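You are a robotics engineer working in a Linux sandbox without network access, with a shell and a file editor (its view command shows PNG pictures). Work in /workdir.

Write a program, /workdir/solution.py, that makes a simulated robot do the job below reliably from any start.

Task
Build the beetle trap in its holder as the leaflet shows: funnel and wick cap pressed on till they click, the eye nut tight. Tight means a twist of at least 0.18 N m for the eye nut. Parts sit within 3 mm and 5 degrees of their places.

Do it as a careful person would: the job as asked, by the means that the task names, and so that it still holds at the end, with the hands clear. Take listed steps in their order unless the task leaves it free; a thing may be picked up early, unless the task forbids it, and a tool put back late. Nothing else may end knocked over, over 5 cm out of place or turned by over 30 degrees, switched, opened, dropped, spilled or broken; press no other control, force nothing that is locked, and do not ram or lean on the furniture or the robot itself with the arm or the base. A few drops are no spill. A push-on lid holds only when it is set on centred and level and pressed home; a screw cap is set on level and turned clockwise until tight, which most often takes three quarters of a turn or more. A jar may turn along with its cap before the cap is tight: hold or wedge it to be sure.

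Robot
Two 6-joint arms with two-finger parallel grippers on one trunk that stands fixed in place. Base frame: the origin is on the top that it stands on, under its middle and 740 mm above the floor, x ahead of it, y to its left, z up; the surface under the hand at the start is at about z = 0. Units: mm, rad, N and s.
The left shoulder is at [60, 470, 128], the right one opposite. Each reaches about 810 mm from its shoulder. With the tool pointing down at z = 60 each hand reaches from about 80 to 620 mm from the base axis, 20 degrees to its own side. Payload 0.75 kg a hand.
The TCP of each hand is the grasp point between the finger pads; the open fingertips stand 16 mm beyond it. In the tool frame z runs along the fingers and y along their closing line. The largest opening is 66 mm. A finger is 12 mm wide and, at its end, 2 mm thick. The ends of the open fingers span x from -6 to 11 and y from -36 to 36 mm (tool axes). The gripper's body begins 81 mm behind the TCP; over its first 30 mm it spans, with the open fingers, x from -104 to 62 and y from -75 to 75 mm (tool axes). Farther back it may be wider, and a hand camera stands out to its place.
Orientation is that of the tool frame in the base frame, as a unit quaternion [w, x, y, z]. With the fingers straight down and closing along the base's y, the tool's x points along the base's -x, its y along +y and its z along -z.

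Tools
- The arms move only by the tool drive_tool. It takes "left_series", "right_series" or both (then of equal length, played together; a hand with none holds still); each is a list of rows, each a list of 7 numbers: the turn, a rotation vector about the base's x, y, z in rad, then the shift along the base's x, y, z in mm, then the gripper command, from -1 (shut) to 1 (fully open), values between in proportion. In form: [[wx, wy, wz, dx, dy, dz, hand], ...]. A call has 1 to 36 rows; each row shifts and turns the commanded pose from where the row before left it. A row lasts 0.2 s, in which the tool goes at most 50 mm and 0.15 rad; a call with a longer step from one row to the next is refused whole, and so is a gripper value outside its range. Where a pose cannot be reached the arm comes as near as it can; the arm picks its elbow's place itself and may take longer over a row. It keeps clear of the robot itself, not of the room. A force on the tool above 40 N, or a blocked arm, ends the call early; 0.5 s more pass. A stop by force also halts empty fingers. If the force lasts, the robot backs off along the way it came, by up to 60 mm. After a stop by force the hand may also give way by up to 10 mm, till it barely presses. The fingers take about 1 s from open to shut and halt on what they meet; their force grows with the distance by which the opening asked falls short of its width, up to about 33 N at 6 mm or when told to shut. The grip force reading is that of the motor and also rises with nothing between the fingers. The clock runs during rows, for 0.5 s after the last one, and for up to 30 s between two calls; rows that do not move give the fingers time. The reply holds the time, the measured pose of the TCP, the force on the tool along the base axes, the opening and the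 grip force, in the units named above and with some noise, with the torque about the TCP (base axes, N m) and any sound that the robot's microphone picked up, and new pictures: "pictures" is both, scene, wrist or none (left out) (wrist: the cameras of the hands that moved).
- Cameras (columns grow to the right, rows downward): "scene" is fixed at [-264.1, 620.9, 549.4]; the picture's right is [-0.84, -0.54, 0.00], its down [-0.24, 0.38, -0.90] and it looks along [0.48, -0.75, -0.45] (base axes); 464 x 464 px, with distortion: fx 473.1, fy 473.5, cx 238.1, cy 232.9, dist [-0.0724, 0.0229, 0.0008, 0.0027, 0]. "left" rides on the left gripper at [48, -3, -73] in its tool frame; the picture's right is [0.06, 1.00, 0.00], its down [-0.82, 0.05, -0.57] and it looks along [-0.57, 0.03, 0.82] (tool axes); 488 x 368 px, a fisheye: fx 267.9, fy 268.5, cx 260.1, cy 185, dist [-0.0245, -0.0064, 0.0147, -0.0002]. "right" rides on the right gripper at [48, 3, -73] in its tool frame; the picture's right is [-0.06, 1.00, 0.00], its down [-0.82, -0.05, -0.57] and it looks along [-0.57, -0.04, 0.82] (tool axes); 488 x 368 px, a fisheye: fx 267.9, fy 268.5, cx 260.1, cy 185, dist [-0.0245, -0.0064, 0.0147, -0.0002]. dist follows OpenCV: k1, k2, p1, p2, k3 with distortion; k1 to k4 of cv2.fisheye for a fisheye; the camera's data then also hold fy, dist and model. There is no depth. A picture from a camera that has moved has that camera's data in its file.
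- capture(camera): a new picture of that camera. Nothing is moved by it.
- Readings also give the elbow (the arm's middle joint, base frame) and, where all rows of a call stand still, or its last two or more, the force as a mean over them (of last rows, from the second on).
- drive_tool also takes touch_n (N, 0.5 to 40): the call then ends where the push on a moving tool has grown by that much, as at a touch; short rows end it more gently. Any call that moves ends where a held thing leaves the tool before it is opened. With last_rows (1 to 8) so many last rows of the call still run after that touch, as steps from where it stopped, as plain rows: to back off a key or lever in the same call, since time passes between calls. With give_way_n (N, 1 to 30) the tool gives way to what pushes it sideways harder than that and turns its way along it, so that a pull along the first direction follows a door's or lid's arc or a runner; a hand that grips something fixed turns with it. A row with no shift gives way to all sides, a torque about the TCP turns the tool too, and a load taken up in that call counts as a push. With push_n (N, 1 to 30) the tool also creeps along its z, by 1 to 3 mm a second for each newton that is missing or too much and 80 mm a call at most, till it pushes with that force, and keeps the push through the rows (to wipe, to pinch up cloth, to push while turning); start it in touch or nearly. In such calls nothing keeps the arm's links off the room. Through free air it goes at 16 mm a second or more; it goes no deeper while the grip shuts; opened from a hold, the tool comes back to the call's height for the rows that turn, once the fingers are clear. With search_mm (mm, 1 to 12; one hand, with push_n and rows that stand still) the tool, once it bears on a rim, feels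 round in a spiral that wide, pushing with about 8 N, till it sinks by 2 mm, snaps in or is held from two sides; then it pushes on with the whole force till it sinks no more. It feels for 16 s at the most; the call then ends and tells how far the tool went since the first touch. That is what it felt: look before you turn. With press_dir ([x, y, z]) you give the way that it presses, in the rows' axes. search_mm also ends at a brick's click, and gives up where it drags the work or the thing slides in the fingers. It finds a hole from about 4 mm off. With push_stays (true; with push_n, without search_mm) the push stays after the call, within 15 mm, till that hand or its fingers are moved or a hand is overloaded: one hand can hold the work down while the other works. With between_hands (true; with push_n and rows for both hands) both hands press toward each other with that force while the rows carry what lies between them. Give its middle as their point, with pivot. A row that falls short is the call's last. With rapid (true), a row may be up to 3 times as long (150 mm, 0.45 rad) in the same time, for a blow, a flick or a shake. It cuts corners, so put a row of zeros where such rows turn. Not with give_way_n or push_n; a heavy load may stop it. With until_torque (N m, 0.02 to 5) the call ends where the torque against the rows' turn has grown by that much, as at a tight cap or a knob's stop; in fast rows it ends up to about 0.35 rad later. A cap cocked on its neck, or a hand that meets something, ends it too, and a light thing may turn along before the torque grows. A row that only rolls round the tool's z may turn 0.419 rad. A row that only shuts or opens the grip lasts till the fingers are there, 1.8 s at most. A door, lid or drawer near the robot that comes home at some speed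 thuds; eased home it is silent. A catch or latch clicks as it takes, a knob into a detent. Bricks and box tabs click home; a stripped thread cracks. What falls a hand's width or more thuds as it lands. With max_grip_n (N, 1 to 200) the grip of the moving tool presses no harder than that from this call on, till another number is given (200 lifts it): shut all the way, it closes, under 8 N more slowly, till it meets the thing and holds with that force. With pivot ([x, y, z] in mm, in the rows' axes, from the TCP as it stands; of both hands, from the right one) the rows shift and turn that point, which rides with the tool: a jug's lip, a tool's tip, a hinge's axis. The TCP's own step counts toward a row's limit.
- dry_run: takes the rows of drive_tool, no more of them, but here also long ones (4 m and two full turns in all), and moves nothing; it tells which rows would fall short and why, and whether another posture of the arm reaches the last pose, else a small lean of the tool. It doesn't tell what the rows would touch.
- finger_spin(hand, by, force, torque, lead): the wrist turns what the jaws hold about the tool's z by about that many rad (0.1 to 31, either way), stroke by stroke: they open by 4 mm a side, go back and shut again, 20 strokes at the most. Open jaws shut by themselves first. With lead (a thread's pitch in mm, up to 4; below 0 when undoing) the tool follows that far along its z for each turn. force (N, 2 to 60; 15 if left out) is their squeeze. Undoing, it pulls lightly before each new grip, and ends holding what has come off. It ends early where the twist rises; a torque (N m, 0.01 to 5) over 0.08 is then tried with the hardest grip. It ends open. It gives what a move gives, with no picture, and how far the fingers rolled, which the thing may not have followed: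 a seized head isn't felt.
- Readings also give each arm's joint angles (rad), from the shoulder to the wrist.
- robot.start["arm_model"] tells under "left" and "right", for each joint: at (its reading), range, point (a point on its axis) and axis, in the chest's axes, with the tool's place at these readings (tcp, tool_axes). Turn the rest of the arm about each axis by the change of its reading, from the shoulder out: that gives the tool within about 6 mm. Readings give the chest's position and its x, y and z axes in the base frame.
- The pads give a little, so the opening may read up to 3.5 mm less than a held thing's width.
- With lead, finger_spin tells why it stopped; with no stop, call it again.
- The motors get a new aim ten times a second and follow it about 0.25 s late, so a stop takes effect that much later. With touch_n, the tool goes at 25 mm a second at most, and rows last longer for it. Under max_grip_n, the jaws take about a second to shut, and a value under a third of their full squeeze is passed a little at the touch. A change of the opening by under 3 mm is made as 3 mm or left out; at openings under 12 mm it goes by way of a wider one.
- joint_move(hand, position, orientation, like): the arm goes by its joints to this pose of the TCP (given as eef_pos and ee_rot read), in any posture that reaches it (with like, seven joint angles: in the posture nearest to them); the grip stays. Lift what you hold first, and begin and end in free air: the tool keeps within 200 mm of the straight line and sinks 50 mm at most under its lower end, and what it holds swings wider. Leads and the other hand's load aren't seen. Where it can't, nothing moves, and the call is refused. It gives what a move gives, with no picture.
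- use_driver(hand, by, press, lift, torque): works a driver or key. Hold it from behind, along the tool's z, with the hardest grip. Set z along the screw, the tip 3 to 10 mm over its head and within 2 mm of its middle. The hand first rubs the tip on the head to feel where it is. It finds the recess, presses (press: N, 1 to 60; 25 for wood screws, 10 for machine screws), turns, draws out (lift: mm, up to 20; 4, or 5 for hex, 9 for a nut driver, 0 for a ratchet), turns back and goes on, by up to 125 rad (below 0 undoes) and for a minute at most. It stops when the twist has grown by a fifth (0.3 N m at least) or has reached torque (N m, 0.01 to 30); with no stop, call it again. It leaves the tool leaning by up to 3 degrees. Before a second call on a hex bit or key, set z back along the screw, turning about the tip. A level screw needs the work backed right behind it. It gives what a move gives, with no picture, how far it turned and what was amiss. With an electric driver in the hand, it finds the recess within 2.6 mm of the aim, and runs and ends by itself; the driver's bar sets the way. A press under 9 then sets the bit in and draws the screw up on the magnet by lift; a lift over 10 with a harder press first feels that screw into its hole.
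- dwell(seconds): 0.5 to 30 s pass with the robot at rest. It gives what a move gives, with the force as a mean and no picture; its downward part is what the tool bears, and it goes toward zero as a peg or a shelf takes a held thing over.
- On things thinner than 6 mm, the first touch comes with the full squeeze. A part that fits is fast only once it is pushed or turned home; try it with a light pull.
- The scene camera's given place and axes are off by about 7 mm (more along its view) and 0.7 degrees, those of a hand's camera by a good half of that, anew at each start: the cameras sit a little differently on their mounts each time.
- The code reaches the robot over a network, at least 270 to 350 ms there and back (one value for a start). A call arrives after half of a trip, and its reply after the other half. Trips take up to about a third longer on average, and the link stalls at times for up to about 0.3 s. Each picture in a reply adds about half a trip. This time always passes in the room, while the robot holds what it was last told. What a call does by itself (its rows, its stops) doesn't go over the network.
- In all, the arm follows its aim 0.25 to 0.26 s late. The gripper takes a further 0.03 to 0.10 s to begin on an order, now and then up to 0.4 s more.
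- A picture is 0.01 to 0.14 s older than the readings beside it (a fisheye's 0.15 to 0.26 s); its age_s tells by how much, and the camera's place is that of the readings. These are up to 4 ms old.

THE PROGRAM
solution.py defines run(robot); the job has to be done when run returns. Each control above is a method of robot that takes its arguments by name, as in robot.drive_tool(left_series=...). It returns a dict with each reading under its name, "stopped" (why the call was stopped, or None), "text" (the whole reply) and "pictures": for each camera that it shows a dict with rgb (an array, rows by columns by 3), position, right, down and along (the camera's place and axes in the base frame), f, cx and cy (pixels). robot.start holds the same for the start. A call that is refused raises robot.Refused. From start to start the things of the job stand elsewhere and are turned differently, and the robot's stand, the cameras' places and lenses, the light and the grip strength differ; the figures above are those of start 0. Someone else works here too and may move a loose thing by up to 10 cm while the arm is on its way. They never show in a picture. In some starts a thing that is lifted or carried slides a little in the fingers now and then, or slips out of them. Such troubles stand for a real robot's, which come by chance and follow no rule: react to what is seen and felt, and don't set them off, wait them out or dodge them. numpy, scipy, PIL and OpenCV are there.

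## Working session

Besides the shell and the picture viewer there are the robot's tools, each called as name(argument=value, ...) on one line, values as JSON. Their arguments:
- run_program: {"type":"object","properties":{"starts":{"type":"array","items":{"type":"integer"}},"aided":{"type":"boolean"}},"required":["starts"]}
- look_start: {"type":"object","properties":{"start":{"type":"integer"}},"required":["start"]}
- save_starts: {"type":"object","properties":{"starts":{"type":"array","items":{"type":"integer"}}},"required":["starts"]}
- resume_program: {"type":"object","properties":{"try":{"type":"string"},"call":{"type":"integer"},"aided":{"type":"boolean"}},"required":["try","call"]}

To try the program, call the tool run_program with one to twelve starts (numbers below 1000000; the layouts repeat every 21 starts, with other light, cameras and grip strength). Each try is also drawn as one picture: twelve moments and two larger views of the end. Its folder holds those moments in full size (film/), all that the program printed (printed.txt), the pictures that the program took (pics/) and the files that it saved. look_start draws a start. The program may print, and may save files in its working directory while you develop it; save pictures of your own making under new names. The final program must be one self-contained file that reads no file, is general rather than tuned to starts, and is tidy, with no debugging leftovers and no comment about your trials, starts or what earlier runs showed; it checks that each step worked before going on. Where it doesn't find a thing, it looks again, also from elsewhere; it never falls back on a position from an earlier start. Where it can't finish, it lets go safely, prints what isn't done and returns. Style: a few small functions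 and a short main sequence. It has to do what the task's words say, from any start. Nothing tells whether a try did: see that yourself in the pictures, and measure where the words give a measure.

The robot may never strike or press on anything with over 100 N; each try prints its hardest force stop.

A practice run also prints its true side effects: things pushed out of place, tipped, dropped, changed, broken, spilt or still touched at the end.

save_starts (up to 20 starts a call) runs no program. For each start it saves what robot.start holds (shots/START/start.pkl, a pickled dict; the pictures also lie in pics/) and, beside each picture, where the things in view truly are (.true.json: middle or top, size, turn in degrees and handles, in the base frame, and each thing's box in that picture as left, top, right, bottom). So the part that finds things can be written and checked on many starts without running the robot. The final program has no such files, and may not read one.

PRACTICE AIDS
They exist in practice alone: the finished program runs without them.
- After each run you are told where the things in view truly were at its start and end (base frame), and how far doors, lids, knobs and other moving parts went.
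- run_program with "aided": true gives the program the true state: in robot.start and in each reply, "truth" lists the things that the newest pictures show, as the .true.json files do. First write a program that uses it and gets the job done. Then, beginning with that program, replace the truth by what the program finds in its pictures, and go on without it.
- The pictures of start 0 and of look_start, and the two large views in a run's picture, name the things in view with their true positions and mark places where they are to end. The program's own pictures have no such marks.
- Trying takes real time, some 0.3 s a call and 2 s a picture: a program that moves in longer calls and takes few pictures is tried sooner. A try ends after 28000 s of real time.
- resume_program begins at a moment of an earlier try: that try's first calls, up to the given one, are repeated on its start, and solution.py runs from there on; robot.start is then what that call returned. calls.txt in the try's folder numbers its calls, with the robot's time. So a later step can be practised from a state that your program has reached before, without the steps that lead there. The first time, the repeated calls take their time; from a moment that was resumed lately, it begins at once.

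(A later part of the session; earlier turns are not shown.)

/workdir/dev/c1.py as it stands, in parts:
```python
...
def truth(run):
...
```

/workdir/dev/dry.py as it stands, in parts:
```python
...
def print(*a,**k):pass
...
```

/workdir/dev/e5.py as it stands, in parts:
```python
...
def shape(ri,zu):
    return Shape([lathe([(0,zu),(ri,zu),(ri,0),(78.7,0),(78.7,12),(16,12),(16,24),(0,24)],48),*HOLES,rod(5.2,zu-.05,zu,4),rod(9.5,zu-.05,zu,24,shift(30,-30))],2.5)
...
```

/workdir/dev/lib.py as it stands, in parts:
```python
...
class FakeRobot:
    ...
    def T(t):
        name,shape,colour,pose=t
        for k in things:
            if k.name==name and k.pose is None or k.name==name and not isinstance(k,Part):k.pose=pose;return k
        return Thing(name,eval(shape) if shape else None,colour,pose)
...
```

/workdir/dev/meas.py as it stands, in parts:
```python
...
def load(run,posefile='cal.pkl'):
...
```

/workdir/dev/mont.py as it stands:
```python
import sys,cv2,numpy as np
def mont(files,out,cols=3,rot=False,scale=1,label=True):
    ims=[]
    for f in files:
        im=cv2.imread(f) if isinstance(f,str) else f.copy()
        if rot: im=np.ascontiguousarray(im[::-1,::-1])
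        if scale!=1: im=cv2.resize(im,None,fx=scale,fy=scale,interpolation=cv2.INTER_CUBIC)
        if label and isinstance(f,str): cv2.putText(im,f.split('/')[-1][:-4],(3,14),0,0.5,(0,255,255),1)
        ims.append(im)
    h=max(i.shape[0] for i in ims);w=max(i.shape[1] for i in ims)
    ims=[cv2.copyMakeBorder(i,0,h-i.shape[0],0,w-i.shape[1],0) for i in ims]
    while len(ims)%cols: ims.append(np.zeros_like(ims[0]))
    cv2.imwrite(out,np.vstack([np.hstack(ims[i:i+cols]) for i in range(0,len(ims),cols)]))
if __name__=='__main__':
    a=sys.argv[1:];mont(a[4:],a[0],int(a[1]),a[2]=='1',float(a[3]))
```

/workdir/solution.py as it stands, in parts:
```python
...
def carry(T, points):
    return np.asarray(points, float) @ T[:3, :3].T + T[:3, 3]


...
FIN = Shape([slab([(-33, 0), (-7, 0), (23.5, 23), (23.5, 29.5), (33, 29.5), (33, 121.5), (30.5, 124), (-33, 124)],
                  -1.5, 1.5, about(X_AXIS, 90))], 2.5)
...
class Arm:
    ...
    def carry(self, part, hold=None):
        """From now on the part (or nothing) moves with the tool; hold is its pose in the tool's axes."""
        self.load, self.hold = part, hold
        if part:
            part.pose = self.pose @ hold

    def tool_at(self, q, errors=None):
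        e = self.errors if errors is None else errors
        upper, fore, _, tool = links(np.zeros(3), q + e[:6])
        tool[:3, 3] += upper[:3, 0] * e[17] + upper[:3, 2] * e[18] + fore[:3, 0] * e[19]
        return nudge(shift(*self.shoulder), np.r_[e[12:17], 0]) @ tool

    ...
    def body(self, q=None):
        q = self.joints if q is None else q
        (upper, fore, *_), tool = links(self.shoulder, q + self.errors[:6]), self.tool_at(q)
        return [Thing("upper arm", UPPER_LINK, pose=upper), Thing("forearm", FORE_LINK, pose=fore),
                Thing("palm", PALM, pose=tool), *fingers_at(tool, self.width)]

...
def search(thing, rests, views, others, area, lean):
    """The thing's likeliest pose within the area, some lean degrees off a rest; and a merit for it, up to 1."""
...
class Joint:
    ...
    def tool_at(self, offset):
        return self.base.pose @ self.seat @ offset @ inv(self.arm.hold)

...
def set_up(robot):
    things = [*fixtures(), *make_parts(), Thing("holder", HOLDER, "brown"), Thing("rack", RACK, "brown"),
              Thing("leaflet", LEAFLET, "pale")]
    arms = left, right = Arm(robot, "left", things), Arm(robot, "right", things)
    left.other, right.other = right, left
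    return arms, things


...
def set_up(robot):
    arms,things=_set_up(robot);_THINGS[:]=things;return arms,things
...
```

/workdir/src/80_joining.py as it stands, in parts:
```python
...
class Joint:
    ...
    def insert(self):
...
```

run_program(starts=[213,215,217,220,160,161,162,163], aided=true)

```text
start 213: the program ran to its end; ended at 2001 s after 716 calls; force stops 0; side effects: none; picture: runs/071_start213/film.png
truly, at the start (base frame, mm): catch jar middle [138.0, 282.0, 38.0], turned 58.0 degrees; drain strainer middle [403.0, 235.0, 29.0], turned 92.0 degrees; trap fin middle [308.0, 230.0, 70.0], turned -3.0 degrees; trap fin middle [306.0, 185.0, 70.0], turned -3.0 degrees; trap fin middle [304.0, 140.0, 70.0], turned -3.0 degrees; trap fin middle [302.0, 95.0, 70.0], turned -3.0 degrees; trap roof middle [288.0, -394.0, 12.0], turned 100.0 degrees; lure vial middle [372.0, 0.0, 30.0], turned -58.0 degrees; trap funnel middle [152.0, -46.0, 77.0], turned 151.0 degrees; eye nut middle [408.0, -200.0, 8.0], turned 133.0 degrees; wick cap middle [152.0, -349.0, 10.0], turned 2.0 degrees; fin rack middle [281.0, 163.0, 22.0], turned -93.0 degrees; trap leaflet middle [576.0, 77.0, 133.0], turned -91.0 degrees
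truly, at the end (base frame, mm): catch jar middle [290.0, -39.0, 46.0], turned 0.0 degrees; trap fin middle [289.0, -79.0, 179.0], turned -90.0 degrees; trap fin middle [250.0, -39.0, 179.0], turned 180.0 degrees; trap fin middle [290.0, 0.0, 179.0], turned 90.0 degrees; trap fin middle [330.0, -40.0, 179.0], turned -1.0 degrees; trap roof middle [289.0, -40.0, 247.0], turned -90.0 degrees; lure vial middle [259.0, -69.0, 237.0], turned 4.0 degrees; trap funnel middle [290.0, -39.0, 174.0], turned 180.0 degrees; eye nut middle [290.0, -39.0, 284.0], turned -166.0 degrees; wick cap middle [259.0, -69.0, 267.0], turned 175.0 degrees; fin rack middle [281.0, 163.0, 22.0], turned -93.0 degrees
the nut slipped out of the hand; trying again
The trap is built.

start 215: the program ran to its end; ended at 1731 s after 557 calls; force stops 0; side effects: none; picture: runs/071_start215/film.png
truly, at the start (base frame, mm): catch jar middle [108.0, -156.0, 38.0], turned -155.0 degrees; drain strainer middle [103.0, -69.0, 29.0], turned -78.0 degrees; trap fin middle [327.0, 184.0, 70.0], turned -12.0 degrees; trap fin middle [317.0, 141.0, 70.0], turned -12.0 degrees; trap fin middle [308.0, 97.0, 70.0], turned -12.0 degrees; trap fin middle [298.0, 53.0, 70.0], turned -12.0 degrees; trap roof middle [323.0, -400.0, 12.0], turned 81.0 degrees; lure vial middle [166.0, 108.0, 30.0], turned -24.0 degrees; trap funnel middle [403.0, -207.0, 77.0], turned -74.0 degrees; eye nut middle [145.0, -239.0, 8.0], turned -17.0 degrees; wick cap middle [234.0, -599.0, 10.0], turned -23.0 degrees
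truly, at the end (base frame, mm): catch jar middle [290.0, -139.0, 46.0], turned -90.0 degrees; trap fin middle [291.0, -179.0, 179.0], turned -90.0 degrees; trap fin middle [252.0, -140.0, 179.0], turned -180.0 degrees; trap fin middle [290.0, -99.0, 179.0], turned 90.0 degrees; trap fin middle [330.0, -139.0, 179.0], turned 0.0 degrees; trap roof middle [291.0, -139.0, 247.0], turned -91.0 degrees; lure vial middle [260.0, -168.0, 237.0], turned -81.0 degrees; trap funnel middle [290.0, -139.0, 174.0], turned -180.0 degrees; eye nut middle [290.0, -139.0, 284.0], turned -168.0 degrees; wick cap middle [260.0, -168.0, 267.0], turned 121.0 degrees; fin rack middle [289.0, 124.0, 22.0], turned -102.0 degrees
The trap is built.

start 217: the program ran to its end; ended at 1912 s after 627 calls; force stops 0; side effects: none; picture: runs/071_start217/film.png
truly, at the start (base frame, mm): catch jar middle [405.0, 216.0, 38.0], turned -41.0 degrees; drain strainer middle [354.0, -201.0, 29.0], turned -22.0 degrees; trap fin middle [183.0, 207.0, 70.0], turned -12.0 degrees; trap fin middle [174.0, 162.0, 70.0], turned -12.0 degrees; trap fin middle [165.0, 118.0, 70.0], turned -12.0 degrees; trap fin middle [156.0, 74.0, 70.0], turned -12.0 degrees; trap roof middle [362.0, -457.0, 12.0], turned 93.0 degrees; lure vial middle [288.0, 104.0, 30.0], turned 103.0 degrees; trap funnel middle [229.0, -210.0, 77.0], turned 7.0 degrees; eye nut middle [369.0, -71.0, 8.0], turned 172.0 degrees; wick cap middle [185.0, -103.0, 10.0], turned 69.0 degrees; fin rack middle [146.0, 145.0, 22.0], turned -102.0 degrees; trap leaflet middle [601.0, -154.0, 133.0], turned -86.0 degrees
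truly, at the end (base frame, mm): catch jar middle [290.0, -40.0, 46.0], turned 89.0 degrees; trap fin middle [290.0, -80.0, 179.0], turned -91.0 degrees; trap fin middle [250.0, -40.0, 179.0], turned -180.0 degrees; trap fin middle [290.0, 0.0, 179.0], turned 90.0 degrees; trap fin middle [330.0, -40.0, 179.0], turned 0.0 degrees; trap roof middle [290.0, -40.0, 247.0], turned -90.0 degrees; lure vial middle [260.0, -69.0, 237.0], turned -123.0 degrees; trap funnel middle [290.0, -40.0, 174.0], turned -90.0 degrees; eye nut middle [290.0, -40.0, 284.0], turned -82.0 degrees; wick cap middle [260.0, -69.0, 267.0], turned 22.0 degrees; fin rack middle [146.0, 146.0, 22.0], turned -101.0 degrees
The trap is built.

start 220: the program ran to its end; ended at 1919 s after 636 calls; force stops 0; side effects: none; picture: runs/071_start220/film.png
truly, at the start (base frame, mm): catch jar middle [403.0, 284.0, 38.0], turned 170.0 degrees; drain strainer middle [182.0, -33.0, 29.0], turned 134.0 degrees; trap fin middle [203.0, 228.0, 70.0], turned -11.0 degrees; trap fin middle [195.0, 183.0, 70.0], turned -11.0 degrees; trap fin middle [187.0, 139.0, 70.0], turned -11.0 degrees; trap fin middle [178.0, 95.0, 70.0], turned -11.0 degrees; trap roof middle [333.0, -397.0, 12.0], turned -74.0 degrees; lure vial middle [274.0, -47.0, 38.0], turned 29.0 degrees; trap funnel middle [248.0, -158.0, 78.0], turned 165.0 degrees; eye nut middle [111.0, -331.0, 8.0], turned -114.0 degrees; fin rack middle [167.0, 166.0, 22.0], turned -101.0 degrees; trap leaflet middle [613.0, -19.0, 133.0], turned -86.0 degrees
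truly, at the end (base frame, mm): catch jar middle [291.0, -40.0, 46.0], turned -90.0 degrees; trap fin middle [291.0, -80.0, 179.0], turned -89.0 degrees; trap fin middle [251.0, -40.0, 179.0], turned -180.0 degrees; trap fin middle [291.0, 0.0, 179.0], turned 90.0 degrees; trap fin middle [331.0, -40.0, 179.0], turned 0.0 degrees; trap roof middle [291.0, -40.0, 247.0], turned -90.0 degrees; lure vial middle [262.0, -70.0, 237.0], turned -148.0 degrees; trap funnel middle [291.0, -40.0, 174.0], turned -90.0 degrees; eye nut middle [291.0, -40.0, 284.0], turned -163.0 degrees; wick cap middle [262.0, -70.0, 267.0], turned 6.0 degrees; fin rack middle [167.0, 167.0, 22.0], turned -100.0 degrees
The trap is built.

start 160: the program ran to its end; ended at 1691 s after 550 calls; force stops 0; side effects: none; picture: runs/071_start160/film.png
truly, at the start (base frame, mm): catch jar middle [216.0, -6.0, 38.0], turned -110.0 degrees; drain strainer middle [172.0, 75.0, 29.0], turned -157.0 degrees; trap fin middle [398.0, 209.0, 70.0], turned 20.0 degrees; trap fin middle [413.0, 166.0, 70.0], turned 20.0 degrees; trap fin middle [428.0, 124.0, 70.0], turned 20.0 degrees; trap fin middle [443.0, 81.0, 70.0], turned 20.0 degrees; trap roof middle [360.0, -620.0, 12.0], turned -17.0 degrees; lure vial middle [294.0, -34.0, 30.0], turned -57.0 degrees; trap funnel middle [69.0, -239.0, 77.0], turned 126.0 degrees; eye nut middle [223.0, -489.0, 8.0], turned -5.0 degrees; wick cap middle [313.0, -397.0, 10.0], turned 97.0 degrees; fin rack middle [398.0, 137.0, 22.0], turned -70.0 degrees
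truly, at the end (base frame, mm): catch jar middle [290.0, -140.0, 46.0], turned -91.0 degrees; trap fin middle [290.0, -180.0, 179.0], turned -91.0 degrees; trap fin middle [251.0, -139.0, 179.0], turned 179.0 degrees; trap fin middle [291.0, -100.0, 179.0], turned 89.0 degrees; trap fin middle [330.0, -140.0, 179.0], turned -1.0 degrees; trap roof middle [291.0, -139.0, 247.0], turned -91.0 degrees; lure vial middle [261.0, -169.0, 237.0], turned 92.0 degrees; trap funnel middle [290.0, -140.0, 174.0], turned 179.0 degrees; eye nut middle [290.0, -140.0, 284.0], turned 161.0 degrees; wick cap middle [261.0, -169.0, 267.0], turned 121.0 degrees; fin rack middle [398.0, 137.0, 22.0], turned -70.0 degrees
The trap is built.

start 161: the program ran to its end; ended at 1723 s after 558 calls; force stops 0; side effects: none; picture: runs/071_start161/film.png
truly, at the start (base frame, mm): catch jar middle [170.0, -232.0, 38.0], turned 29.0 degrees; drain strainer middle [117.0, 182.0, 29.0], turned -24.0 degrees; trap fin middle [319.0, 197.0, 70.0], turned 1.0 degrees; trap fin middle [320.0, 152.0, 70.0], turned 1.0 degrees; trap fin middle [321.0, 107.0, 70.0], turned 1.0 degrees; trap fin middle [322.0, 62.0, 70.0], turned 1.0 degrees; trap roof middle [253.0, -531.0, 12.0], turned -13.0 degrees; lure vial middle [461.0, -30.0, 30.0], turned 15.0 degrees; trap funnel middle [414.0, -166.0, 77.0], turned 69.0 degrees; eye nut middle [243.0, -337.0, 8.0], turned 94.0 degrees; wick cap middle [388.0, -347.0, 10.0], turned 70.0 degrees
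truly, at the end (base frame, mm): catch jar middle [290.0, -140.0, 46.0], turned -1.0 degrees; trap fin middle [290.0, -179.0, 179.0], turned -91.0 degrees; trap fin middle [250.0, -139.0, 179.0], turned 179.0 degrees; trap fin middle [291.0, -100.0, 179.0], turned 89.0 degrees; trap fin middle [330.0, -141.0, 179.0], turned -1.0 degrees; trap roof middle [291.0, -140.0, 247.0], turned -92.0 degrees; lure vial middle [259.0, -168.0, 237.0], turned 39.0 degrees; trap funnel middle [290.0, -140.0, 174.0], turned 179.0 degrees; eye nut middle [290.0, -140.0, 284.0], turned 179.0 degrees; wick cap middle [259.0, -168.0, 267.0], turned -177.0 degrees; fin rack middle [297.0, 125.0, 22.0], turned -89.0 degrees
The trap is built.

start 162: the program ran to its end; ended at 1711 s after 562 calls; force stops 0; side effects: none; picture: runs/071_start162/film.png
truly, at the start (base frame, mm): catch jar middle [76.0, -230.0, 38.0], turned 14.0 degrees; drain strainer middle [125.0, -136.0, 29.0], turned -12.0 degrees; trap fin middle [308.0, 210.0, 70.0], turned 31.0 degrees; trap fin middle [331.0, 172.0, 70.0], turned 31.0 degrees; trap fin middle [354.0, 133.0, 70.0], turned 31.0 degrees; trap fin middle [377.0, 94.0, 70.0], turned 31.0 degrees; trap roof middle [486.0, -572.0, 12.0], turned -100.0 degrees; lure vial middle [159.0, 52.0, 30.0], turned -122.0 degrees; trap funnel middle [309.0, -358.0, 77.0], turned 167.0 degrees; eye nut middle [239.0, -221.0, 8.0], turned -128.0 degrees; wick cap middle [354.0, -579.0, 10.0], turned 126.0 degrees; fin rack middle [322.0, 140.0, 22.0], turned -59.0 degrees
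truly, at the end (base frame, mm): catch jar middle [290.0, -140.0, 46.0], turned -1.0 degrees; trap fin middle [290.0, -180.0, 179.0], turned -92.0 degrees; trap fin middle [178.0, -35.0, 2.0], turned -69.0 degrees; trap fin middle [291.0, -100.0, 179.0], turned 90.0 degrees; trap fin middle [329.0, -140.0, 179.0], turned -1.0 degrees; trap roof middle [290.0, -140.0, 247.0], turned -91.0 degrees; lure vial middle [260.0, -169.0, 237.0], turned 35.0 degrees; trap funnel middle [290.0, -140.0, 174.0], turned -91.0 degrees; eye nut middle [290.0, -140.0, 284.0], turned -18.0 degrees; wick cap middle [260.0, -169.0, 267.0], turned -9.0 degrees; fin rack middle [322.0, 140.0, 22.0], turned -59.0 degrees
The trap is built.

start 163: the program ran to its end; ended at 1788 s after 560 calls; force stops 0; side effects: none; picture: runs/071_start163/film.png
truly, at the start (base frame, mm): catch jar middle [96.0, -20.0, 38.0], turned -38.0 degrees; drain strainer middle [428.0, -90.0, 29.0], turned 108.0 degrees; trap fin middle [425.0, 180.0, 70.0], turned -34.0 degrees; trap fin middle [400.0, 143.0, 70.0], turned -34.0 degrees; trap fin middle [375.0, 106.0, 70.0], turned -34.0 degrees; trap fin middle [349.0, 68.0, 70.0], turned -34.0 degrees; trap roof middle [389.0, -526.0, 12.0], turned 11.0 degrees; lure vial middle [142.0, 181.0, 30.0], turned -149.0 degrees; trap funnel middle [207.0, -259.0, 77.0], turned -165.0 degrees; eye nut middle [187.0, -379.0, 8.0], turned 167.0 degrees; wick cap middle [360.0, -227.0, 10.0], turned 141.0 degrees; fin rack middle [368.0, 138.0, 22.0], turned -124.0 degrees; trap leaflet middle [633.0, -110.0, 133.0], turned -82.0 degrees
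truly, at the end (base frame, mm): catch jar middle [290.0, -140.0, 46.0], turned -1.0 degrees; trap fin middle [289.0, -180.0, 179.0], turned -91.0 degrees; trap fin middle [251.0, -139.0, 179.0], turned 180.0 degrees; trap fin middle [291.0, -100.0, 179.0], turned 89.0 degrees; trap fin middle [329.0, -141.0, 179.0], turned -1.0 degrees; trap roof middle [290.0, -140.0, 247.0], turned -91.0 degrees; lure vial middle [259.0, -170.0, 237.0], turned -142.0 degrees; trap funnel middle [290.0, -140.0, 174.0], turned -91.0 degrees; eye nut middle [290.0, -140.0, 284.0], turned 161.0 degrees; wick cap middle [259.0, -170.0, 267.0], turned 148.0 degrees; fin rack middle [368.0, 138.0, 22.0], turned -124.0 degrees
The trap is built.
```

```bash
cd /workdir; sed -n '/CHECKPOINT fin1/,/CHECKPOINT fin3/p' runs/071_start162/dbg.txt | cut -c1-140; grep -E "SOUND|EVENT|TROUBLE" runs/071_start162/dbg.txt
```

```text
c216 CHECKPOINT fin1 t=640 real=1002 cpu=156
c216 moves fin 2 ('left', 25)
c219 #17 recheck fin 2 57 81 85 51 [0.0 -0.0 0.1 -0.4 -0.2 -0.2] E<3 -0 -1 t0 y-1> E<3 -0 -1 t0 y-1> 1s
c223 take [1.0 1.6 -0.3 -0.2 -0.3 0.3]
c224 grip fin 2 2.00 3.00 28.20
c233 #18 sight fin 2 74 70 56 [0.5 0.8 0.9 0.2 0.4 -0.0] E<4 0 0 t0 y-0> E<3 0 -0 t0 y-0> 0s
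c233 measured fin 2 [16.6 -0.5 33.0 0.4 2.0 -0.0]
c234 follow [11.5 0.0 36.6] [-1.0 -0.4 5.5 -0.1 0.7 -0.3]
c235 follow [9.5 0.0 36.6] [0.0 1.6 1.2 -0.2 0.3 -0.2]
c236 follow [7.5 0.0 36.6] [-0.2 0.4 -0.8 0.3 -0.3 0.1]
c238 follow [0.5 0.0 18.0] [-0.7 -0.7 4.8 0.2 0.6 -0.0]
c239 follow [0.0 0.0 13.0] [0.7 0.4 -1.1 0.1 -0.3 -0.0]
c240 follow [0.0 0.0 9.5] [-0.2 -0.2 -4.3 -0.1 -0.3 0.2]
c241 follow [0.0 0.0 1.0] [0.1 1.3 0.5 -0.1 -0.1 -0.2]
c242 press 4 [0.3 0.1 -0.0 -0.3 -0.0 -0.1] [3.9 -6.7 9.1]
c243 relaxed [0.1 0.3 -0.0 -0.3 0.1 -0.5] [0.2 -1.7 3.5]
c249 #19 check fin 2 85 66 63 [0.3 -0.4 0.0 0.2 0.1 0.2] E<3 1 -0 t0 y-0> E<3 1 -1 t0 y-1> 0s
c249 measured fin 2 [-0.2 0.1 -0.4 -0.2 0.1 0.6]
c249 CHECKPOINT fin2 t=731 real=1110 cpu=164
c249 moves fin 3 ('left', 63) ('right', 5)
c253 #20 recheck fin 3 70 71 41 [-0.7 0.1 0.2 0.3 0.3 0.6] E<3 -0 -0 t0 y-0> E<3 -1 -0 t0 y-0> 0s
c257 take [0.1 -0.1 -0.4 -0.1 0.1 -0.1]
c258 grip fin 3 2.00 3.00 28.00
c262 #21 recheck fin 3 72 [-0.1 -0.5 -0.3 -0.7 1.0 -0.1] E<2 0 -2 t-1 y0> 0s
c266 take [0.3 -0.4 -0.6 0.1 0.0 0.2]
c267 grip fin 3 2.00 3.00 27.60
c279 #22 sight fin 3 77 68 83 72 [-0.4 -0.3 0.9 -0.1 0.2 0.5] E<2 -0 -0 t0 y-0> E<3 1 -1 t0 y-0> 0s
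c279 measured fin 3 [14.7 1.5 38.1 0.4 2.1 -0.2]
c280 follow [11.5 0.0 36.6] [0.6 -1.4 -0.2 -0.2 0.2 -0.1]
c281 follow [9.5 0.0 36.6] [0.1 0.1 0.2 -0.1 0.2 -0.0]
c282 follow [7.5 0.0 36.6] [-0.6 -0.3 1.3 -0.1 -0.1 -0.0]
c284 follow [0.5 0.0 18.0] [-0.0 1.1 -1.3 0.4 0.1 -0.0]
c285 follow [0.0 0.0 13.0] [0.7 -0.1 -0.2 0.0 -0.2 -0.2]
c286 follow [0.0 0.0 9.5] [-0.4 0.4 -1.7 0.2 -0.0 -0.1]
c287 follow [0.0 0.0 1.0] [-0.3 -0.5 1.6 -0.3 0.1 0.3]
c288 press 4 [0.4 0.1 0.2 -0.1 -0.1 0.3] [-1.0 0.1 2.9]
c289 relaxed [0.3 0.4 0.2 -0.0 -0.1 0.6] [-3.3 -6.3 -3.3]
c295 #23 check fin 3 77 55 84 69 [-0.1 -0.0 -0.7 0.1 -0.2 -0.7] E<2 0 -1 t0 y-0> E<3 0 -1 t0 y-0> 0s
c295 measured fin 3 [-0.3 0.3 -0.1 0.0 0.1 0.1]
c295 CHECKPOINT fin3 t=852 real=1276 cpu=177
c164 SOUND heard: snap
c552 SOUND heard: snap
```

```bash
cd /workdir; python - <<'E'
import pickle
h=open('runs/071_start162/truth.pkl','rb')
while 1:
    try:n,tr,_=pickle.load(h)
    except EOFError:break
    if 240<n<420:print(n,[(tuple(map(int,t['centre'])),t['tilt']) for t in tr if t['name']=='trap fin' and t['centre'][0]<285])
E
sed -n '/CHECKPOINT fin3/,/CHECKPOINT roof/p' runs/071_start162/dbg.txt | cut -c1-140
```

```text
247 []
249 []
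253 []
262 []
274 [((234, -141, 217), 2)]
276 [((234, -141, 217), 2)]
279 [((234, -141, 217), 2)]
293 [((251, -141, 179), 0)]
295 [((251, -141, 179), 0)]
298 [((251, -141, 179), 0)]
308 [((251, -141, 179), 0)]
319 [((251, -141, 179), 0)]
321 [((251, -141, 179), 0)]
323 [((251, -141, 179), 0)]
337 [((178, -35, 2), 90)]
339 [((178, -35, 2), 90)]
343 [((178, -35, 2), 90)]
353 [((178, -35, 2), 90)]
355 [((178, -35, 2), 90)]
358 [((178, -35, 2), 90)]
365 [((178, -35, 2), 90)]
373 [((178, -35, 2), 90)]
375 [((178, -35, 2), 90)]
378 [((178, -35, 2), 90)]
388 [((178, -35, 2), 90)]
390 [((178, -35, 2), 90)]
393 [((178, -35, 2), 90)]
404 [((178, -35, 2), 90)]
406 [((178, -35, 2), 90)]
413 [((178, -35, 2), 90)]
c295 CHECKPOINT fin3 t=852 real=1276 cpu=177
c295 moves fin 4 ('left', 41) ('right', 5)
c298 #24 recheck fin 4 66 50 [0.3 -1.2 -1.0 0.1 -0.5 -0.4] E<3 -2 -1 t0 y-0> E<3 -1 -2 t0 y-0> 0s
c302 take [0.2 -0.1 -0.6 -0.2 0.1 -0.1]
c303 grip fin 4 2.00 3.00 27.90
c308 #25 recheck fin 4 79 [-0.9 -0.3 -1.2 0.1 1.7 0.8] E<2 -0 -3 t-1 y0> 0s
c312 take [-0.5 0.6 2.2 0.3 -0.1 0.1]
c313 grip fin 4 2.00 3.00 28.30
c323 #26 sight fin 4 74 61 76 64 84 [-0.2 0.2 0.9 -0.2 -0.2 0.2] E<2 1 -1 t-0 y-0> E<3 1 -1 t0 y-0> 1s
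c323 measured fin 4 [15.5 0.5 37.9 0.1 2.1 0.0]
c324 follow [11.5 0.0 36.6] [0.2 0.1 0.3 0.1 0.1 0.0]
c325 follow [9.5 0.0 36.6] [-0.1 -0.4 0.8 0.2 0.4 0.0]
c326 follow [7.5 0.0 36.6] [-0.7 -0.2 0.3 -0.4 -0.2 0.1]
c328 follow [0.5 0.0 18.0] [-0.5 0.6 1.2 0.2 0.2 0.1]
c329 follow [0.0 0.0 13.0] [0.1 0.3 0.1 -0.1 -0.0 0.1]
c330 follow [0.0 0.0 9.5] [0.6 0.3 -2.1 -0.1 -0.2 0.0]
c331 follow [0.0 0.0 1.0] [0.1 -0.1 0.6 -0.1 -0.2 -0.0]
c332 press 4 [0.1 -0.5 -0.3 -0.1 -0.2 -0.2] [2.8 2.8 10.9]
c333 relaxed [-0.0 -0.5 -0.4 -0.1 -0.2 -0.2] [1.1 0.2 5.2]
c339 #27 check fin 4 84 65 68 81 28 [0.6 -0.7 -0.0 0.4 0.0 0.7] E<3 -1 -1 t0 y0> E<3 -1 -1 t0 y1> 0s
c339 measured fin 4 [0.9 -1.0 -0.4 -0.1 0.1 0.1]
c339 CHECKPOINT fin4 t=979 real=1438 cpu=189
c339 moves roof ('right', 10)
c343 #28 recheck roof 77 [0.4 0.8 0.1 -0.4 0.3 0.0] E<1 2 -0 t0 y-1> 0s
c347 take [0.6 0.2 0.6 -0.1 -0.2 0.1]
c348 grip roof 31.00 32.00 27.80
c358 #29 sight roof 77 63 82 71 9 63 [-0.6 -0.7 0.0 0.1 -0.4 -0.3] E<2 -1 -0 t1 y-0> E<3 -1 -1 t0 y0> 1s
c358 measured roof [1.3 -0.6 41.5 0.1 -0.6 0.4]
c359 follow [0.0 0.0 40.5] [0.3 -0.7 0.3 0.2 -0.2 0.0]
c360 follow [0.0 0.0 37.5] [-1.5 -1.2 -0.1 -0.2 0.2 0.1]
c361 follow [0.0 0.0 34.5] [-0.1 0.1 0.5 0.2 0.0 0.1]
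c362 follow [0.0 0.0 24.5] [0.2 0.3 0.1 0.1 -0.1 0.1]
c363 follow [0.0 0.0 20.5] [0.2 -0.3 -0.6 -0.3 0.1 -0.2]
c364 follow [0.0 0.0 16.5] [0.3 0.7 1.0 0.0 -0.0 -0.1]
c365 stud [-0.4 -0.2 0.0] 0.95 [0.3 0.7 17.5 0.0 -0.0 -0.1]
c366 follow [0.0 0.0 16.0] [-0.0 0.4 -1.0 -0.0 -0.3 -0.2]
c367 follow [0.0 0.0 5.0] [0.3 -0.5 0.6 0.0 0.1 0.4]
c368 press 4 [0.2 -0.7 0.4 0.1 0.3 0.5] [3.5 6.6 8.5]
c369 relaxed [-0.0 -0.6 0.4 0.1 0.4 0.5] [4.5 7.7 8.1]
c375 #30 check roof 77 56 6 83 6 0 [0.6 0.3 -0.4 -0.4 0.3 0.0] E<3 0 -1 t0 y-0> E<3 -0 -1 t0 y0> 0s
c375 measured roof [0.2 -0.3 -0.3 -0.3 -0.1 0.6]
c375 CHECKPOINT roof t=1078 real=1551 cpu=196
```

```bash
cd /workdir; python - <<'E'
import cv2,numpy as np,sys
sys.path.insert(0,'dev')
from mont import mont
D='runs/071_start162/'
mont([D+'show_026_sight.jpg',D+'show_027_check.jpg'],'m.png',1,label=False)
E
sed -n '322,340p' runs/071_start162/calls.txt | tr '\n' ';'; echo; grep -h -B1 -A1 -E "fin.*slipped" runs/0[3-7]*/dbg.txt | cut -c1-150 | head -20; grep -h EVENT runs/0[4-7]*/dbg.txt | cut -c1-100 | head -30
```

```text
322 952.1 s drive_tool;323 952.4 s capture;324 955.3 s drive_tool;325 956.7 s drive_tool;326 958.1 s drive_tool;327 961.5 s drive_tool;328 963.8 s drive_tool;329 965.6 s drive_tool;330 967.0 s drive_tool;331 968.8 s drive_tool;332 971.4 s drive_tool;333 973.0 s drive_tool;334 976.1 s drive_tool;335 977.9 s drive_tool;336 979.9 s drive_tool;337 980.2 s capture;338 988.8 s drive_tool;339 989.1 s capture;340 998.9 s drive_tool;
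c65 DROP fin 2 [306.6 134.8 116.0]
c67 TROUBLE the fin 2 slipped out of the hand
c116 KEEP 3
--
c67 DROP fin 3 [292.0 128.4 141.1]
c69 TROUBLE the fin 3 slipped out of the hand
c75 EVENT vial truly off by [-5.5 -55.3 -18.1] tilt 84
--
c65 DROP fin 1 [390.9 44.3 119.4]
c67 TROUBLE the fin 1 slipped out of the hand
c121 KEEP 3
--
c68 SOUND heard: thud
c69 TROUBLE the fin 3 slipped out of the hand
c117 KEEP 3
--
c65 DROP fin 4 [432.0 126.5 115.8]
c67 TROUBLE the fin 4 slipped out of the hand
c117 KEEP 3
c119 EVENT strainer truly off by [-40.7 61.7 1.1] tilt 0
c683 EVENT vial truly off by [-1.7 -0.3 40.3] tilt 2
c692 EVENT vial truly off by [1.3 0.7 19.3] tilt 9
c718 EVENT vial truly off by [3.2 4.0 24.7] tilt 1
c780 EVENT vial truly off by [1.2 1.0 24.7] tilt 1
c805 EVENT vial truly off by [0.4 5.2 22.0] tilt 1
c834 EVENT vial truly off by [-1.4 5.2 25.1] tilt 3
c858 EVENT vial truly off by [-0.2 5.5 23.6] tilt 0
c884 EVENT vial truly off by [-1.5 4.3 23.4] tilt 1
c909 EVENT vial truly off by [0.2 3.6 23.0] tilt 1
c988 EVENT vial truly off by [-0.1 2.9 38.7] tilt 4
c59 EVENT roof truly off by [14.8 1.5 0.1] tilt 0
c59 EVENT cap truly off by [12.6 3.9 0.6] tilt 0
c59 EVENT nut truly off by [13.0 2.5 -0.4] tilt 104
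c68 EVENT leaflet truly off by [5.9 12.0 0.8] tilt 0
c117 EVENT strainer truly off by [10.6 62.1 0.5] tilt 0
c59 EVENT leaflet truly off by [12.3 7.9 0.9] tilt 0
c75 EVENT vial truly off by [-5.5 -55.3 -18.1] tilt 84
c123 EVENT roof truly off by [-50.3 -20.1 0.6] tilt 0
c91 EVENT strainer truly off by [86.4 -19.7 0.5] tilt 0
c59 EVENT roof truly off by [14.6 1.4 -0.2] tilt 0
c59 EVENT cap truly off by [12.4 3.7 0.5] tilt 0
c59 EVENT nut truly off by [12.7 2.4 -0.3] tilt 104
c59 EVENT cap truly off by [86.5 -37.3 0.7] tilt 0
c529 EVENT nut truly off by [-80.0 28.8 -15.9] tilt 104
c539 EVENT cap truly off by [-33.5 180.7 285.7] tilt 0
c539 EVENT nut truly off by [40.6 -190.4 -301.0] tilt 104
c553 EVENT cap truly off by [-31.5 180.7 262.7] tilt 10
c553 EVENT nut truly off by [38.9 -191.1 -278.8] tilt 104
c577 EVENT cap truly off by [-19.3 -72.0 1.0] tilt 0
```

View /workdir/m.png

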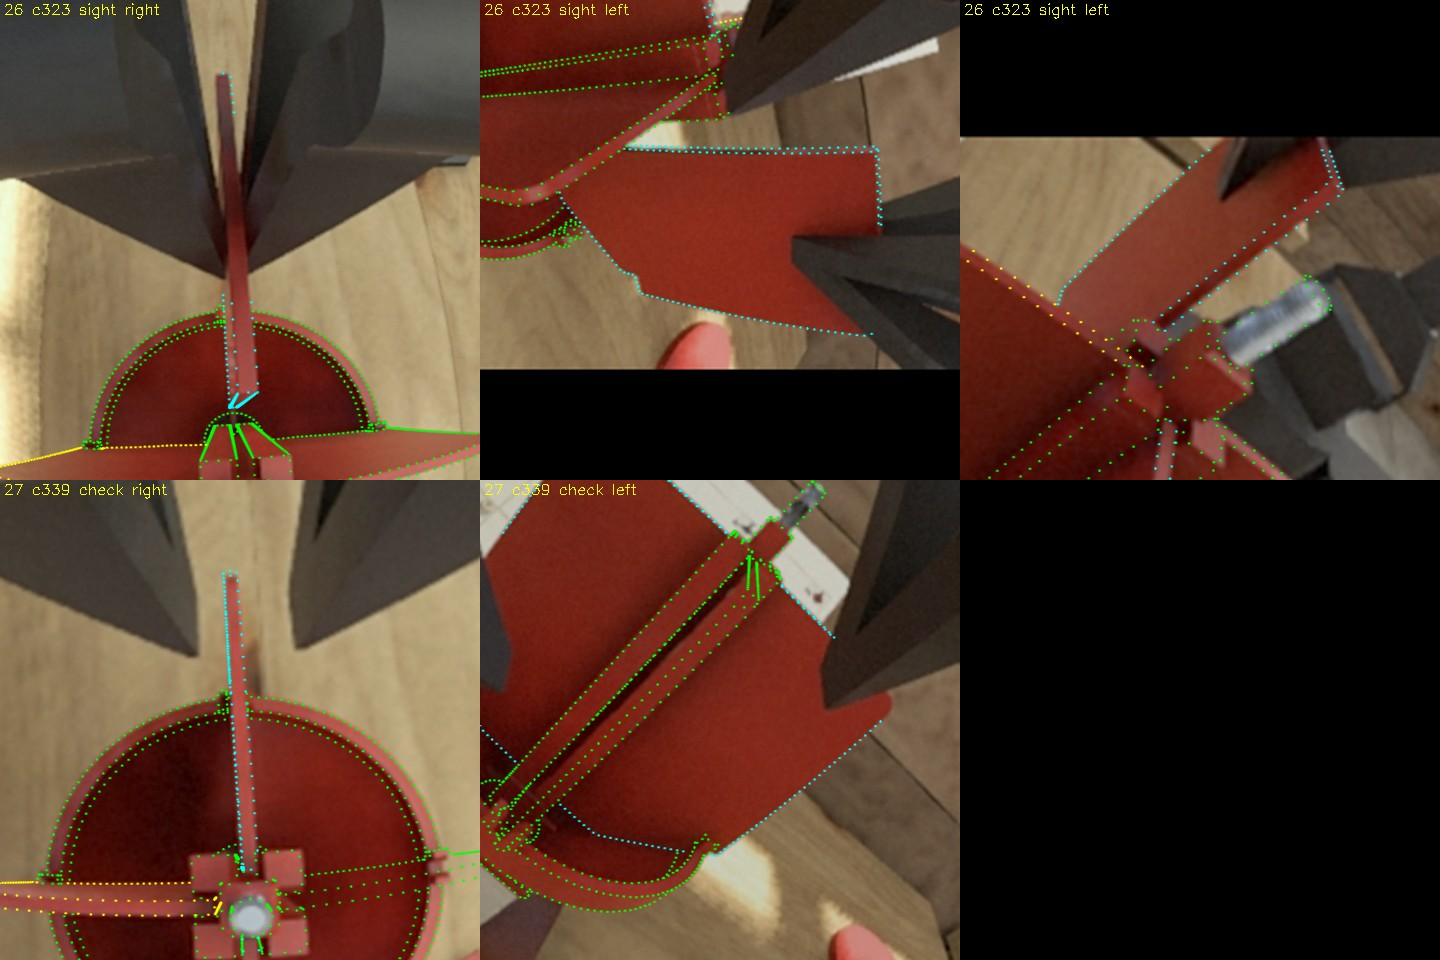

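```bash
cd /workdir/dev; export OMP_NUM_THREADS=1; cat lib.py | head -30; python - <<'E'
from lib import *
np.set_printoptions(precision=1,suppress=True,linewidth=200)
D='/workdir/runs/071_start162/'
st=pickle.load(open(D+'ck_fin3.pkl','rb'))
arms,things=set_up(FakeRobot(pickle.load(open('/workdir/data/s0/start.pkl','rb'))))
for a,d in zip(arms,st['arms']):a.errors=d['errors']
tree=cKDTree(carry(st['things']['fin 3'],FIN.cloud))
for r in np.loadtxt(D+'joints.txt'):
    if 317<r[0]<340:
        a=arms[int(r[1])];q=r[-6:];T=a.tool_at(q)
        a.width=66 if a.side=='left' else 3 if r[0]<334 else 14
        print(int(r[0]),a.side,T[:3,3],T[:3,2],[(t.name[:4],round(tree.query(carry(t.pose,t.shape.cloud))[0].min())) for t in a.body(q)[2:]])
E
cat > probe_truth.py <<'E'
import re
def show(robot):
    for cam in ("right","left"):
        print([(t["centre"],t["tilt"]) for t in robot.capture(camera=cam).get("truth", []) if t["name"] in("trap fin","trap funnel")])
def run(robot):
    print([l for l in robot.start["text"].split("\n") if re.search("pos|heard|wrist_force", l)])
    show(robot)
E
cp probe_truth.py ../solution.py
```

```text
"""offline loading of the sources and of recorded runs"""
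import pickle,sys,time,glob,os
sys.path.insert(0,'/workdir/dev')
from mont import mont
for f in sorted(glob.glob('/workdir/src/*.py')):exec(compile(open(f).read(),f,'exec'))
np.set_printoptions(precision=2,suppress=True,linewidth=170)
import traceback
DBG=SHOW=CHECKPOINT=KEEP=lambda *a:None
class FakeRobot:
    def __init__(s,start):s.start=start
def load_survey(s,fresh=False):
    L=pickle.load(open(f'/workdir/data/s{s}/log.pkl','rb'));r=FakeRobot(pickle.load(open(f'/workdir/data/s{s}/start.pkl','rb')))
    things=[];arms=[Arm(r,'left',things),Arm(r,'right',things)];arms[0].other,arms[1].other=arms[::-1];views=[View(arms[l['side']=='right'],l['reply']['pictures'][l['side']]) for l in L]
    f=f'/workdir/data/calib{s}.pkl'
    if fresh or not os.path.exists(f):
        calibrate(arms,views);pickle.dump(([a.errors for a in arms],[v.pose for v in views]),open(f,'wb'))
    else:
        E,P=pickle.load(open(f,'rb'))
        for a,e in zip(arms,E):a.errors=e;learn_looks(a,[v for v in views if v.arm is a])
        for v,p in zip(views,P):v.pose=p
    truth={}
    for l in L:
        for t in l['reply'].get('truth',[]):truth[(t['name'],tuple(t['centre']) if t['name']=='trap fin' else 0)]=t
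    return arms,views,list(truth.values())
SHAPES={'catch jar':JAR,'drain strainer':STRAINER,'trap fin':FIN,'trap roof':ROOF,'lure vial':VIAL,'trap funnel':FUNNEL,'eye nut':NUT,'wick cap':CAP}
def overlay(v,things,size=400,half=None,others=(),label='',draw=True):
    uv=[seen_edges(v,t,[*things,*others,*v.hands])[1] for t in things];al=np.vstack(uv)
    if not len(al):al=v.pixels(things[0].middle)[None]
    if half==0:al=uv[0] if len(uv[0]) else al
    c=(al.max(0)+al.min(0))/2;h=half or (al.max(0)-al.min(0)).max()*.55+6
318 right [ 292.3 -202.6  266.3] [-0.   0.1 -1. ] [('palm', 108), ('fing', 53), ('fing', 52)]
320 left [ 238.6 -115.6  241.5] [ 0.4 -0.6 -0.7] [('palm', 83), ('fing', 20), ('fing', 16)]
322 left [304.8 -90.5 235. ] [-0.1 -0.9 -0.5] [('palm', 119), ('fing', 28), ('fing', 64)]
324 right [ 291.8 -199.8  265.2] [ 0.   0.1 -1. ] [('palm', 107), ('fing', 50), ('fing', 49)]
325 right [ 291.1 -198.   265.7] [ 0.   0.1 -1. ] [('palm', 107), ('fing', 48), ('fing', 48)]
326 right [ 292.5 -194.2  265.3] [-0.   0.1 -1. ] [('palm', 106), ('fing', 45), ('fing', 44)]
327 right [ 291.6 -188.5  253.2] [-0.   0.1 -1. ] [('palm', 93), ('fing', 36), ('fing', 35)]
328 right [ 292.3 -183.5  247.7] [ 0.   0.1 -1. ] [('palm', 86), ('fing', 31), ('fing', 30)]
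329 right [ 292.5 -183.1  241.7] [-0.   0.1 -1. ] [('palm', 79), ('fing', 30), ('fing', 28)]
330 right [ 292.5 -183.3  236. ] [-0.   0.1 -1. ] [('palm', 74), ('fing', 29), ('fing', 27)]
331 right [ 292.1 -182.8  230.2] [-0.   0.1 -1. ] [('palm', 68), ('fing', 28), ('fing', 26)]
332 right [ 291.7 -182.7  228.3] [-0.   0.1 -1. ] [('palm', 66), ('fing', 27), ('fing', 26)]
333 right [ 291.7 -182.6  228.2] [-0.   0.1 -1. ] [('palm', 66), ('fing', 27), ('fing', 25)]
335 right [ 290.4 -184.4  259.5] [-0.   0.1 -1. ] [('palm', 97), ('fing', 35), ('fing', 33)]
336 right [ 290.7 -187.6  294.4] [ 0.   0.1 -1. ] [('palm', 132), ('fing', 56), ('fing', 54)]
338 left [ 213.  -131.8  226.1] [ 0.7 -0.4 -0.6] [('palm', 81), ('fing', 24), ('fing', 16)]
```

resume_program(try="071_start162", call=328, aided=true)

```text
start 162: the program ran to its end; ended at 965 s after 2 calls; force stops 0; side effects: bt fin0 is still touched; picture: runs/072_start162/film.png
truly, at the start (base frame, mm): catch jar middle [76.0, -230.0, 38.0], turned 14.0 degrees; drain strainer middle [125.0, -136.0, 29.0], turned -12.0 degrees; trap fin middle [308.0, 210.0, 70.0], turned 31.0 degrees; trap fin middle [331.0, 172.0, 70.0], turned 31.0 degrees; trap fin middle [354.0, 133.0, 70.0], turned 31.0 degrees; trap fin middle [377.0, 94.0, 70.0], turned 31.0 degrees; trap roof middle [486.0, -572.0, 12.0], turned -100.0 degrees; lure vial middle [159.0, 52.0, 30.0], turned -122.0 degrees; trap funnel middle [309.0, -358.0, 77.0], turned 167.0 degrees; eye nut middle [239.0, -221.0, 8.0], turned -128.0 degrees; wick cap middle [354.0, -579.0, 10.0], turned 126.0 degrees; fin rack middle [322.0, 140.0, 22.0], turned -59.0 degrees
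truly, at the end (base frame, mm): drain strainer middle [289.0, -140.0, 41.0], turned 89.0 degrees; trap fin middle [290.0, -180.0, 198.0], turned -90.0 degrees; trap fin middle [251.0, -141.0, 179.0], turned -180.0 degrees; trap fin middle [289.0, -101.0, 179.0], turned 90.0 degrees; trap fin middle [328.0, -141.0, 179.0], turned -1.0 degrees; trap roof middle [486.0, -572.0, 12.0], turned -100.0 degrees; lure vial middle [159.0, 52.0, 30.0], turned -122.0 degrees; trap funnel middle [289.0, -141.0, 174.0], turned -90.0 degrees; eye nut middle [437.0, -55.0, 9.0], turned -152.0 degrees; wick cap middle [354.0, -579.0, 10.0], turned 126.0 degrees; fin rack middle [322.0, 140.0, 22.0], turned -59.0 degrees; trap leaflet middle [618.0, -40.0, 133.0], turned -93.0 degrees
['left_eef_pos: [299.9, -88.9, 235.1]', 'left_wrist_force: [0.2, -2.2, 3.4]', 'right_eef_pos: [292.3, -186.2, 249.5]', 'right_wrist_force: [-5.4, -7.6, -0.4]', 'chest position: [-0.1, 0.1, 128.1]']
[([290.0, -180.0, 198.0], 0), ([251.0, -141.0, 179.0], 0), ([289.0, -101.0, 179.0], 0), ([328.0, -141.0, 179.0], 0), ([289.0, -141.0, 174.0], 0)]
[([290.0, -180.0, 198.0], 0), ([251.0, -141.0, 179.0], 0), ([289.0, -101.0, 179.0], 0), ([328.0, -141.0, 179.0], 0), ([289.0, -141.0, 174.0], 0)]
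```

resume_program(try="071_start162", call=333, aided=true)

```text
start 162: the program ran to its end; ended at 974 s after 2 calls; force stops 0; side effects: bt fin0 is still touched; picture: runs/073_start162/film.png
truly, at the start (base frame, mm): catch jar middle [76.0, -230.0, 38.0], turned 14.0 degrees; drain strainer middle [125.0, -136.0, 29.0], turned -12.0 degrees; trap fin middle [308.0, 210.0, 70.0], turned 31.0 degrees; trap fin middle [331.0, 172.0, 70.0], turned 31.0 degrees; trap fin middle [354.0, 133.0, 70.0], turned 31.0 degrees; trap fin middle [377.0, 94.0, 70.0], turned 31.0 degrees; trap roof middle [486.0, -572.0, 12.0], turned -100.0 degrees; lure vial middle [159.0, 52.0, 30.0], turned -122.0 degrees; trap funnel middle [309.0, -358.0, 77.0], turned 167.0 degrees; eye nut middle [239.0, -221.0, 8.0], turned -128.0 degrees; wick cap middle [354.0, -579.0, 10.0], turned 126.0 degrees; fin rack middle [322.0, 140.0, 22.0], turned -59.0 degrees
truly, at the end (base frame, mm): drain strainer middle [290.0, -139.0, 41.0], turned 90.0 degrees; trap fin middle [289.0, -179.0, 179.0], turned -90.0 degrees; trap fin middle [178.0, -35.0, 2.0], turned -69.0 degrees; trap fin middle [291.0, -100.0, 179.0], turned 89.0 degrees; trap fin middle [330.0, -140.0, 179.0], turned 0.0 degrees; trap roof middle [486.0, -572.0, 12.0], turned -100.0 degrees; lure vial middle [159.0, 52.0, 30.0], turned -122.0 degrees; trap funnel middle [290.0, -140.0, 174.0], turned -91.0 degrees; eye nut middle [437.0, -55.0, 9.0], turned -152.0 degrees; wick cap middle [354.0, -579.0, 10.0], turned 126.0 degrees; fin rack middle [322.0, 140.0, 22.0], turned -59.0 degrees; trap leaflet middle [618.0, -40.0, 133.0], turned -93.0 degrees
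['left_eef_pos: [299.9, -88.9, 235.0]', 'left_wrist_force: [0.1, -2.1, 3.3]', 'right_eef_pos: [291.8, -185.3, 230.0]', 'right_wrist_force: [1.6, 1.0, 5.4]', 'chest position: [-0.1, 0.1, 128.1]']
[([289.0, -179.0, 179.0], 0), ([178.0, -35.0, 2.0], 90), ([291.0, -100.0, 179.0], 0), ([330.0, -140.0, 179.0], 0), ([290.0, -140.0, 174.0], 0)]
[([289.0, -179.0, 179.0], 0), ([178.0, -35.0, 2.0], 90), ([291.0, -100.0, 179.0], 0), ([330.0, -140.0, 179.0], 0), ([290.0, -140.0, 174.0], 0)]
```

resume_program(try="071_start162", call=331, aided=true)

```text
start 162: the program ran to its end; ended at 970 s after 2 calls; force stops 0; side effects: bt fin0 is still touched; picture: runs/074_start162/film.png
truly, at the start (base frame, mm): catch jar middle [76.0, -230.0, 38.0], turned 14.0 degrees; drain strainer middle [125.0, -136.0, 29.0], turned -12.0 degrees; trap fin middle [308.0, 210.0, 70.0], turned 31.0 degrees; trap fin middle [331.0, 172.0, 70.0], turned 31.0 degrees; trap fin middle [354.0, 133.0, 70.0], turned 31.0 degrees; trap fin middle [377.0, 94.0, 70.0], turned 31.0 degrees; trap roof middle [486.0, -572.0, 12.0], turned -100.0 degrees; lure vial middle [159.0, 52.0, 30.0], turned -122.0 degrees; trap funnel middle [309.0, -358.0, 77.0], turned 167.0 degrees; eye nut middle [239.0, -221.0, 8.0], turned -128.0 degrees; wick cap middle [354.0, -579.0, 10.0], turned 126.0 degrees; fin rack middle [322.0, 140.0, 22.0], turned -59.0 degrees
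truly, at the end (base frame, mm): drain strainer middle [290.0, -139.0, 41.0], turned 90.0 degrees; trap fin middle [289.0, -179.0, 181.0], turned -90.0 degrees; trap fin middle [178.0, -35.0, 2.0], turned -69.0 degrees; trap fin middle [291.0, -100.0, 179.0], turned 89.0 degrees; trap fin middle [330.0, -140.0, 179.0], turned 0.0 degrees; trap roof middle [486.0, -572.0, 12.0], turned -100.0 degrees; lure vial middle [159.0, 52.0, 30.0], turned -122.0 degrees; trap funnel middle [290.0, -140.0, 174.0], turned -91.0 degrees; eye nut middle [437.0, -55.0, 9.0], turned -152.0 degrees; wick cap middle [354.0, -579.0, 10.0], turned 126.0 degrees; fin rack middle [322.0, 140.0, 22.0], turned -59.0 degrees; trap leaflet middle [618.0, -40.0, 133.0], turned -93.0 degrees
['left_eef_pos: [299.9, -88.9, 235.0]', 'left_wrist_force: [0.1, -2.1, 3.3]', 'right_eef_pos: [291.9, -185.4, 231.9]', 'right_wrist_force: [8.0, 7.6, 4.3]', 'chest position: [-0.1, 0.1, 128.1]']
[([289.0, -179.0, 181.0], 0), ([178.0, -35.0, 2.0], 90), ([291.0, -100.0, 179.0], 0), ([330.0, -140.0, 179.0], 0), ([290.0, -140.0, 174.0], 0)]
[([289.0, -179.0, 181.0], 0), ([178.0, -35.0, 2.0], 90), ([291.0, -100.0, 179.0], 0), ([330.0, -140.0, 179.0], 0), ([290.0, -140.0, 174.0], 0)]
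```

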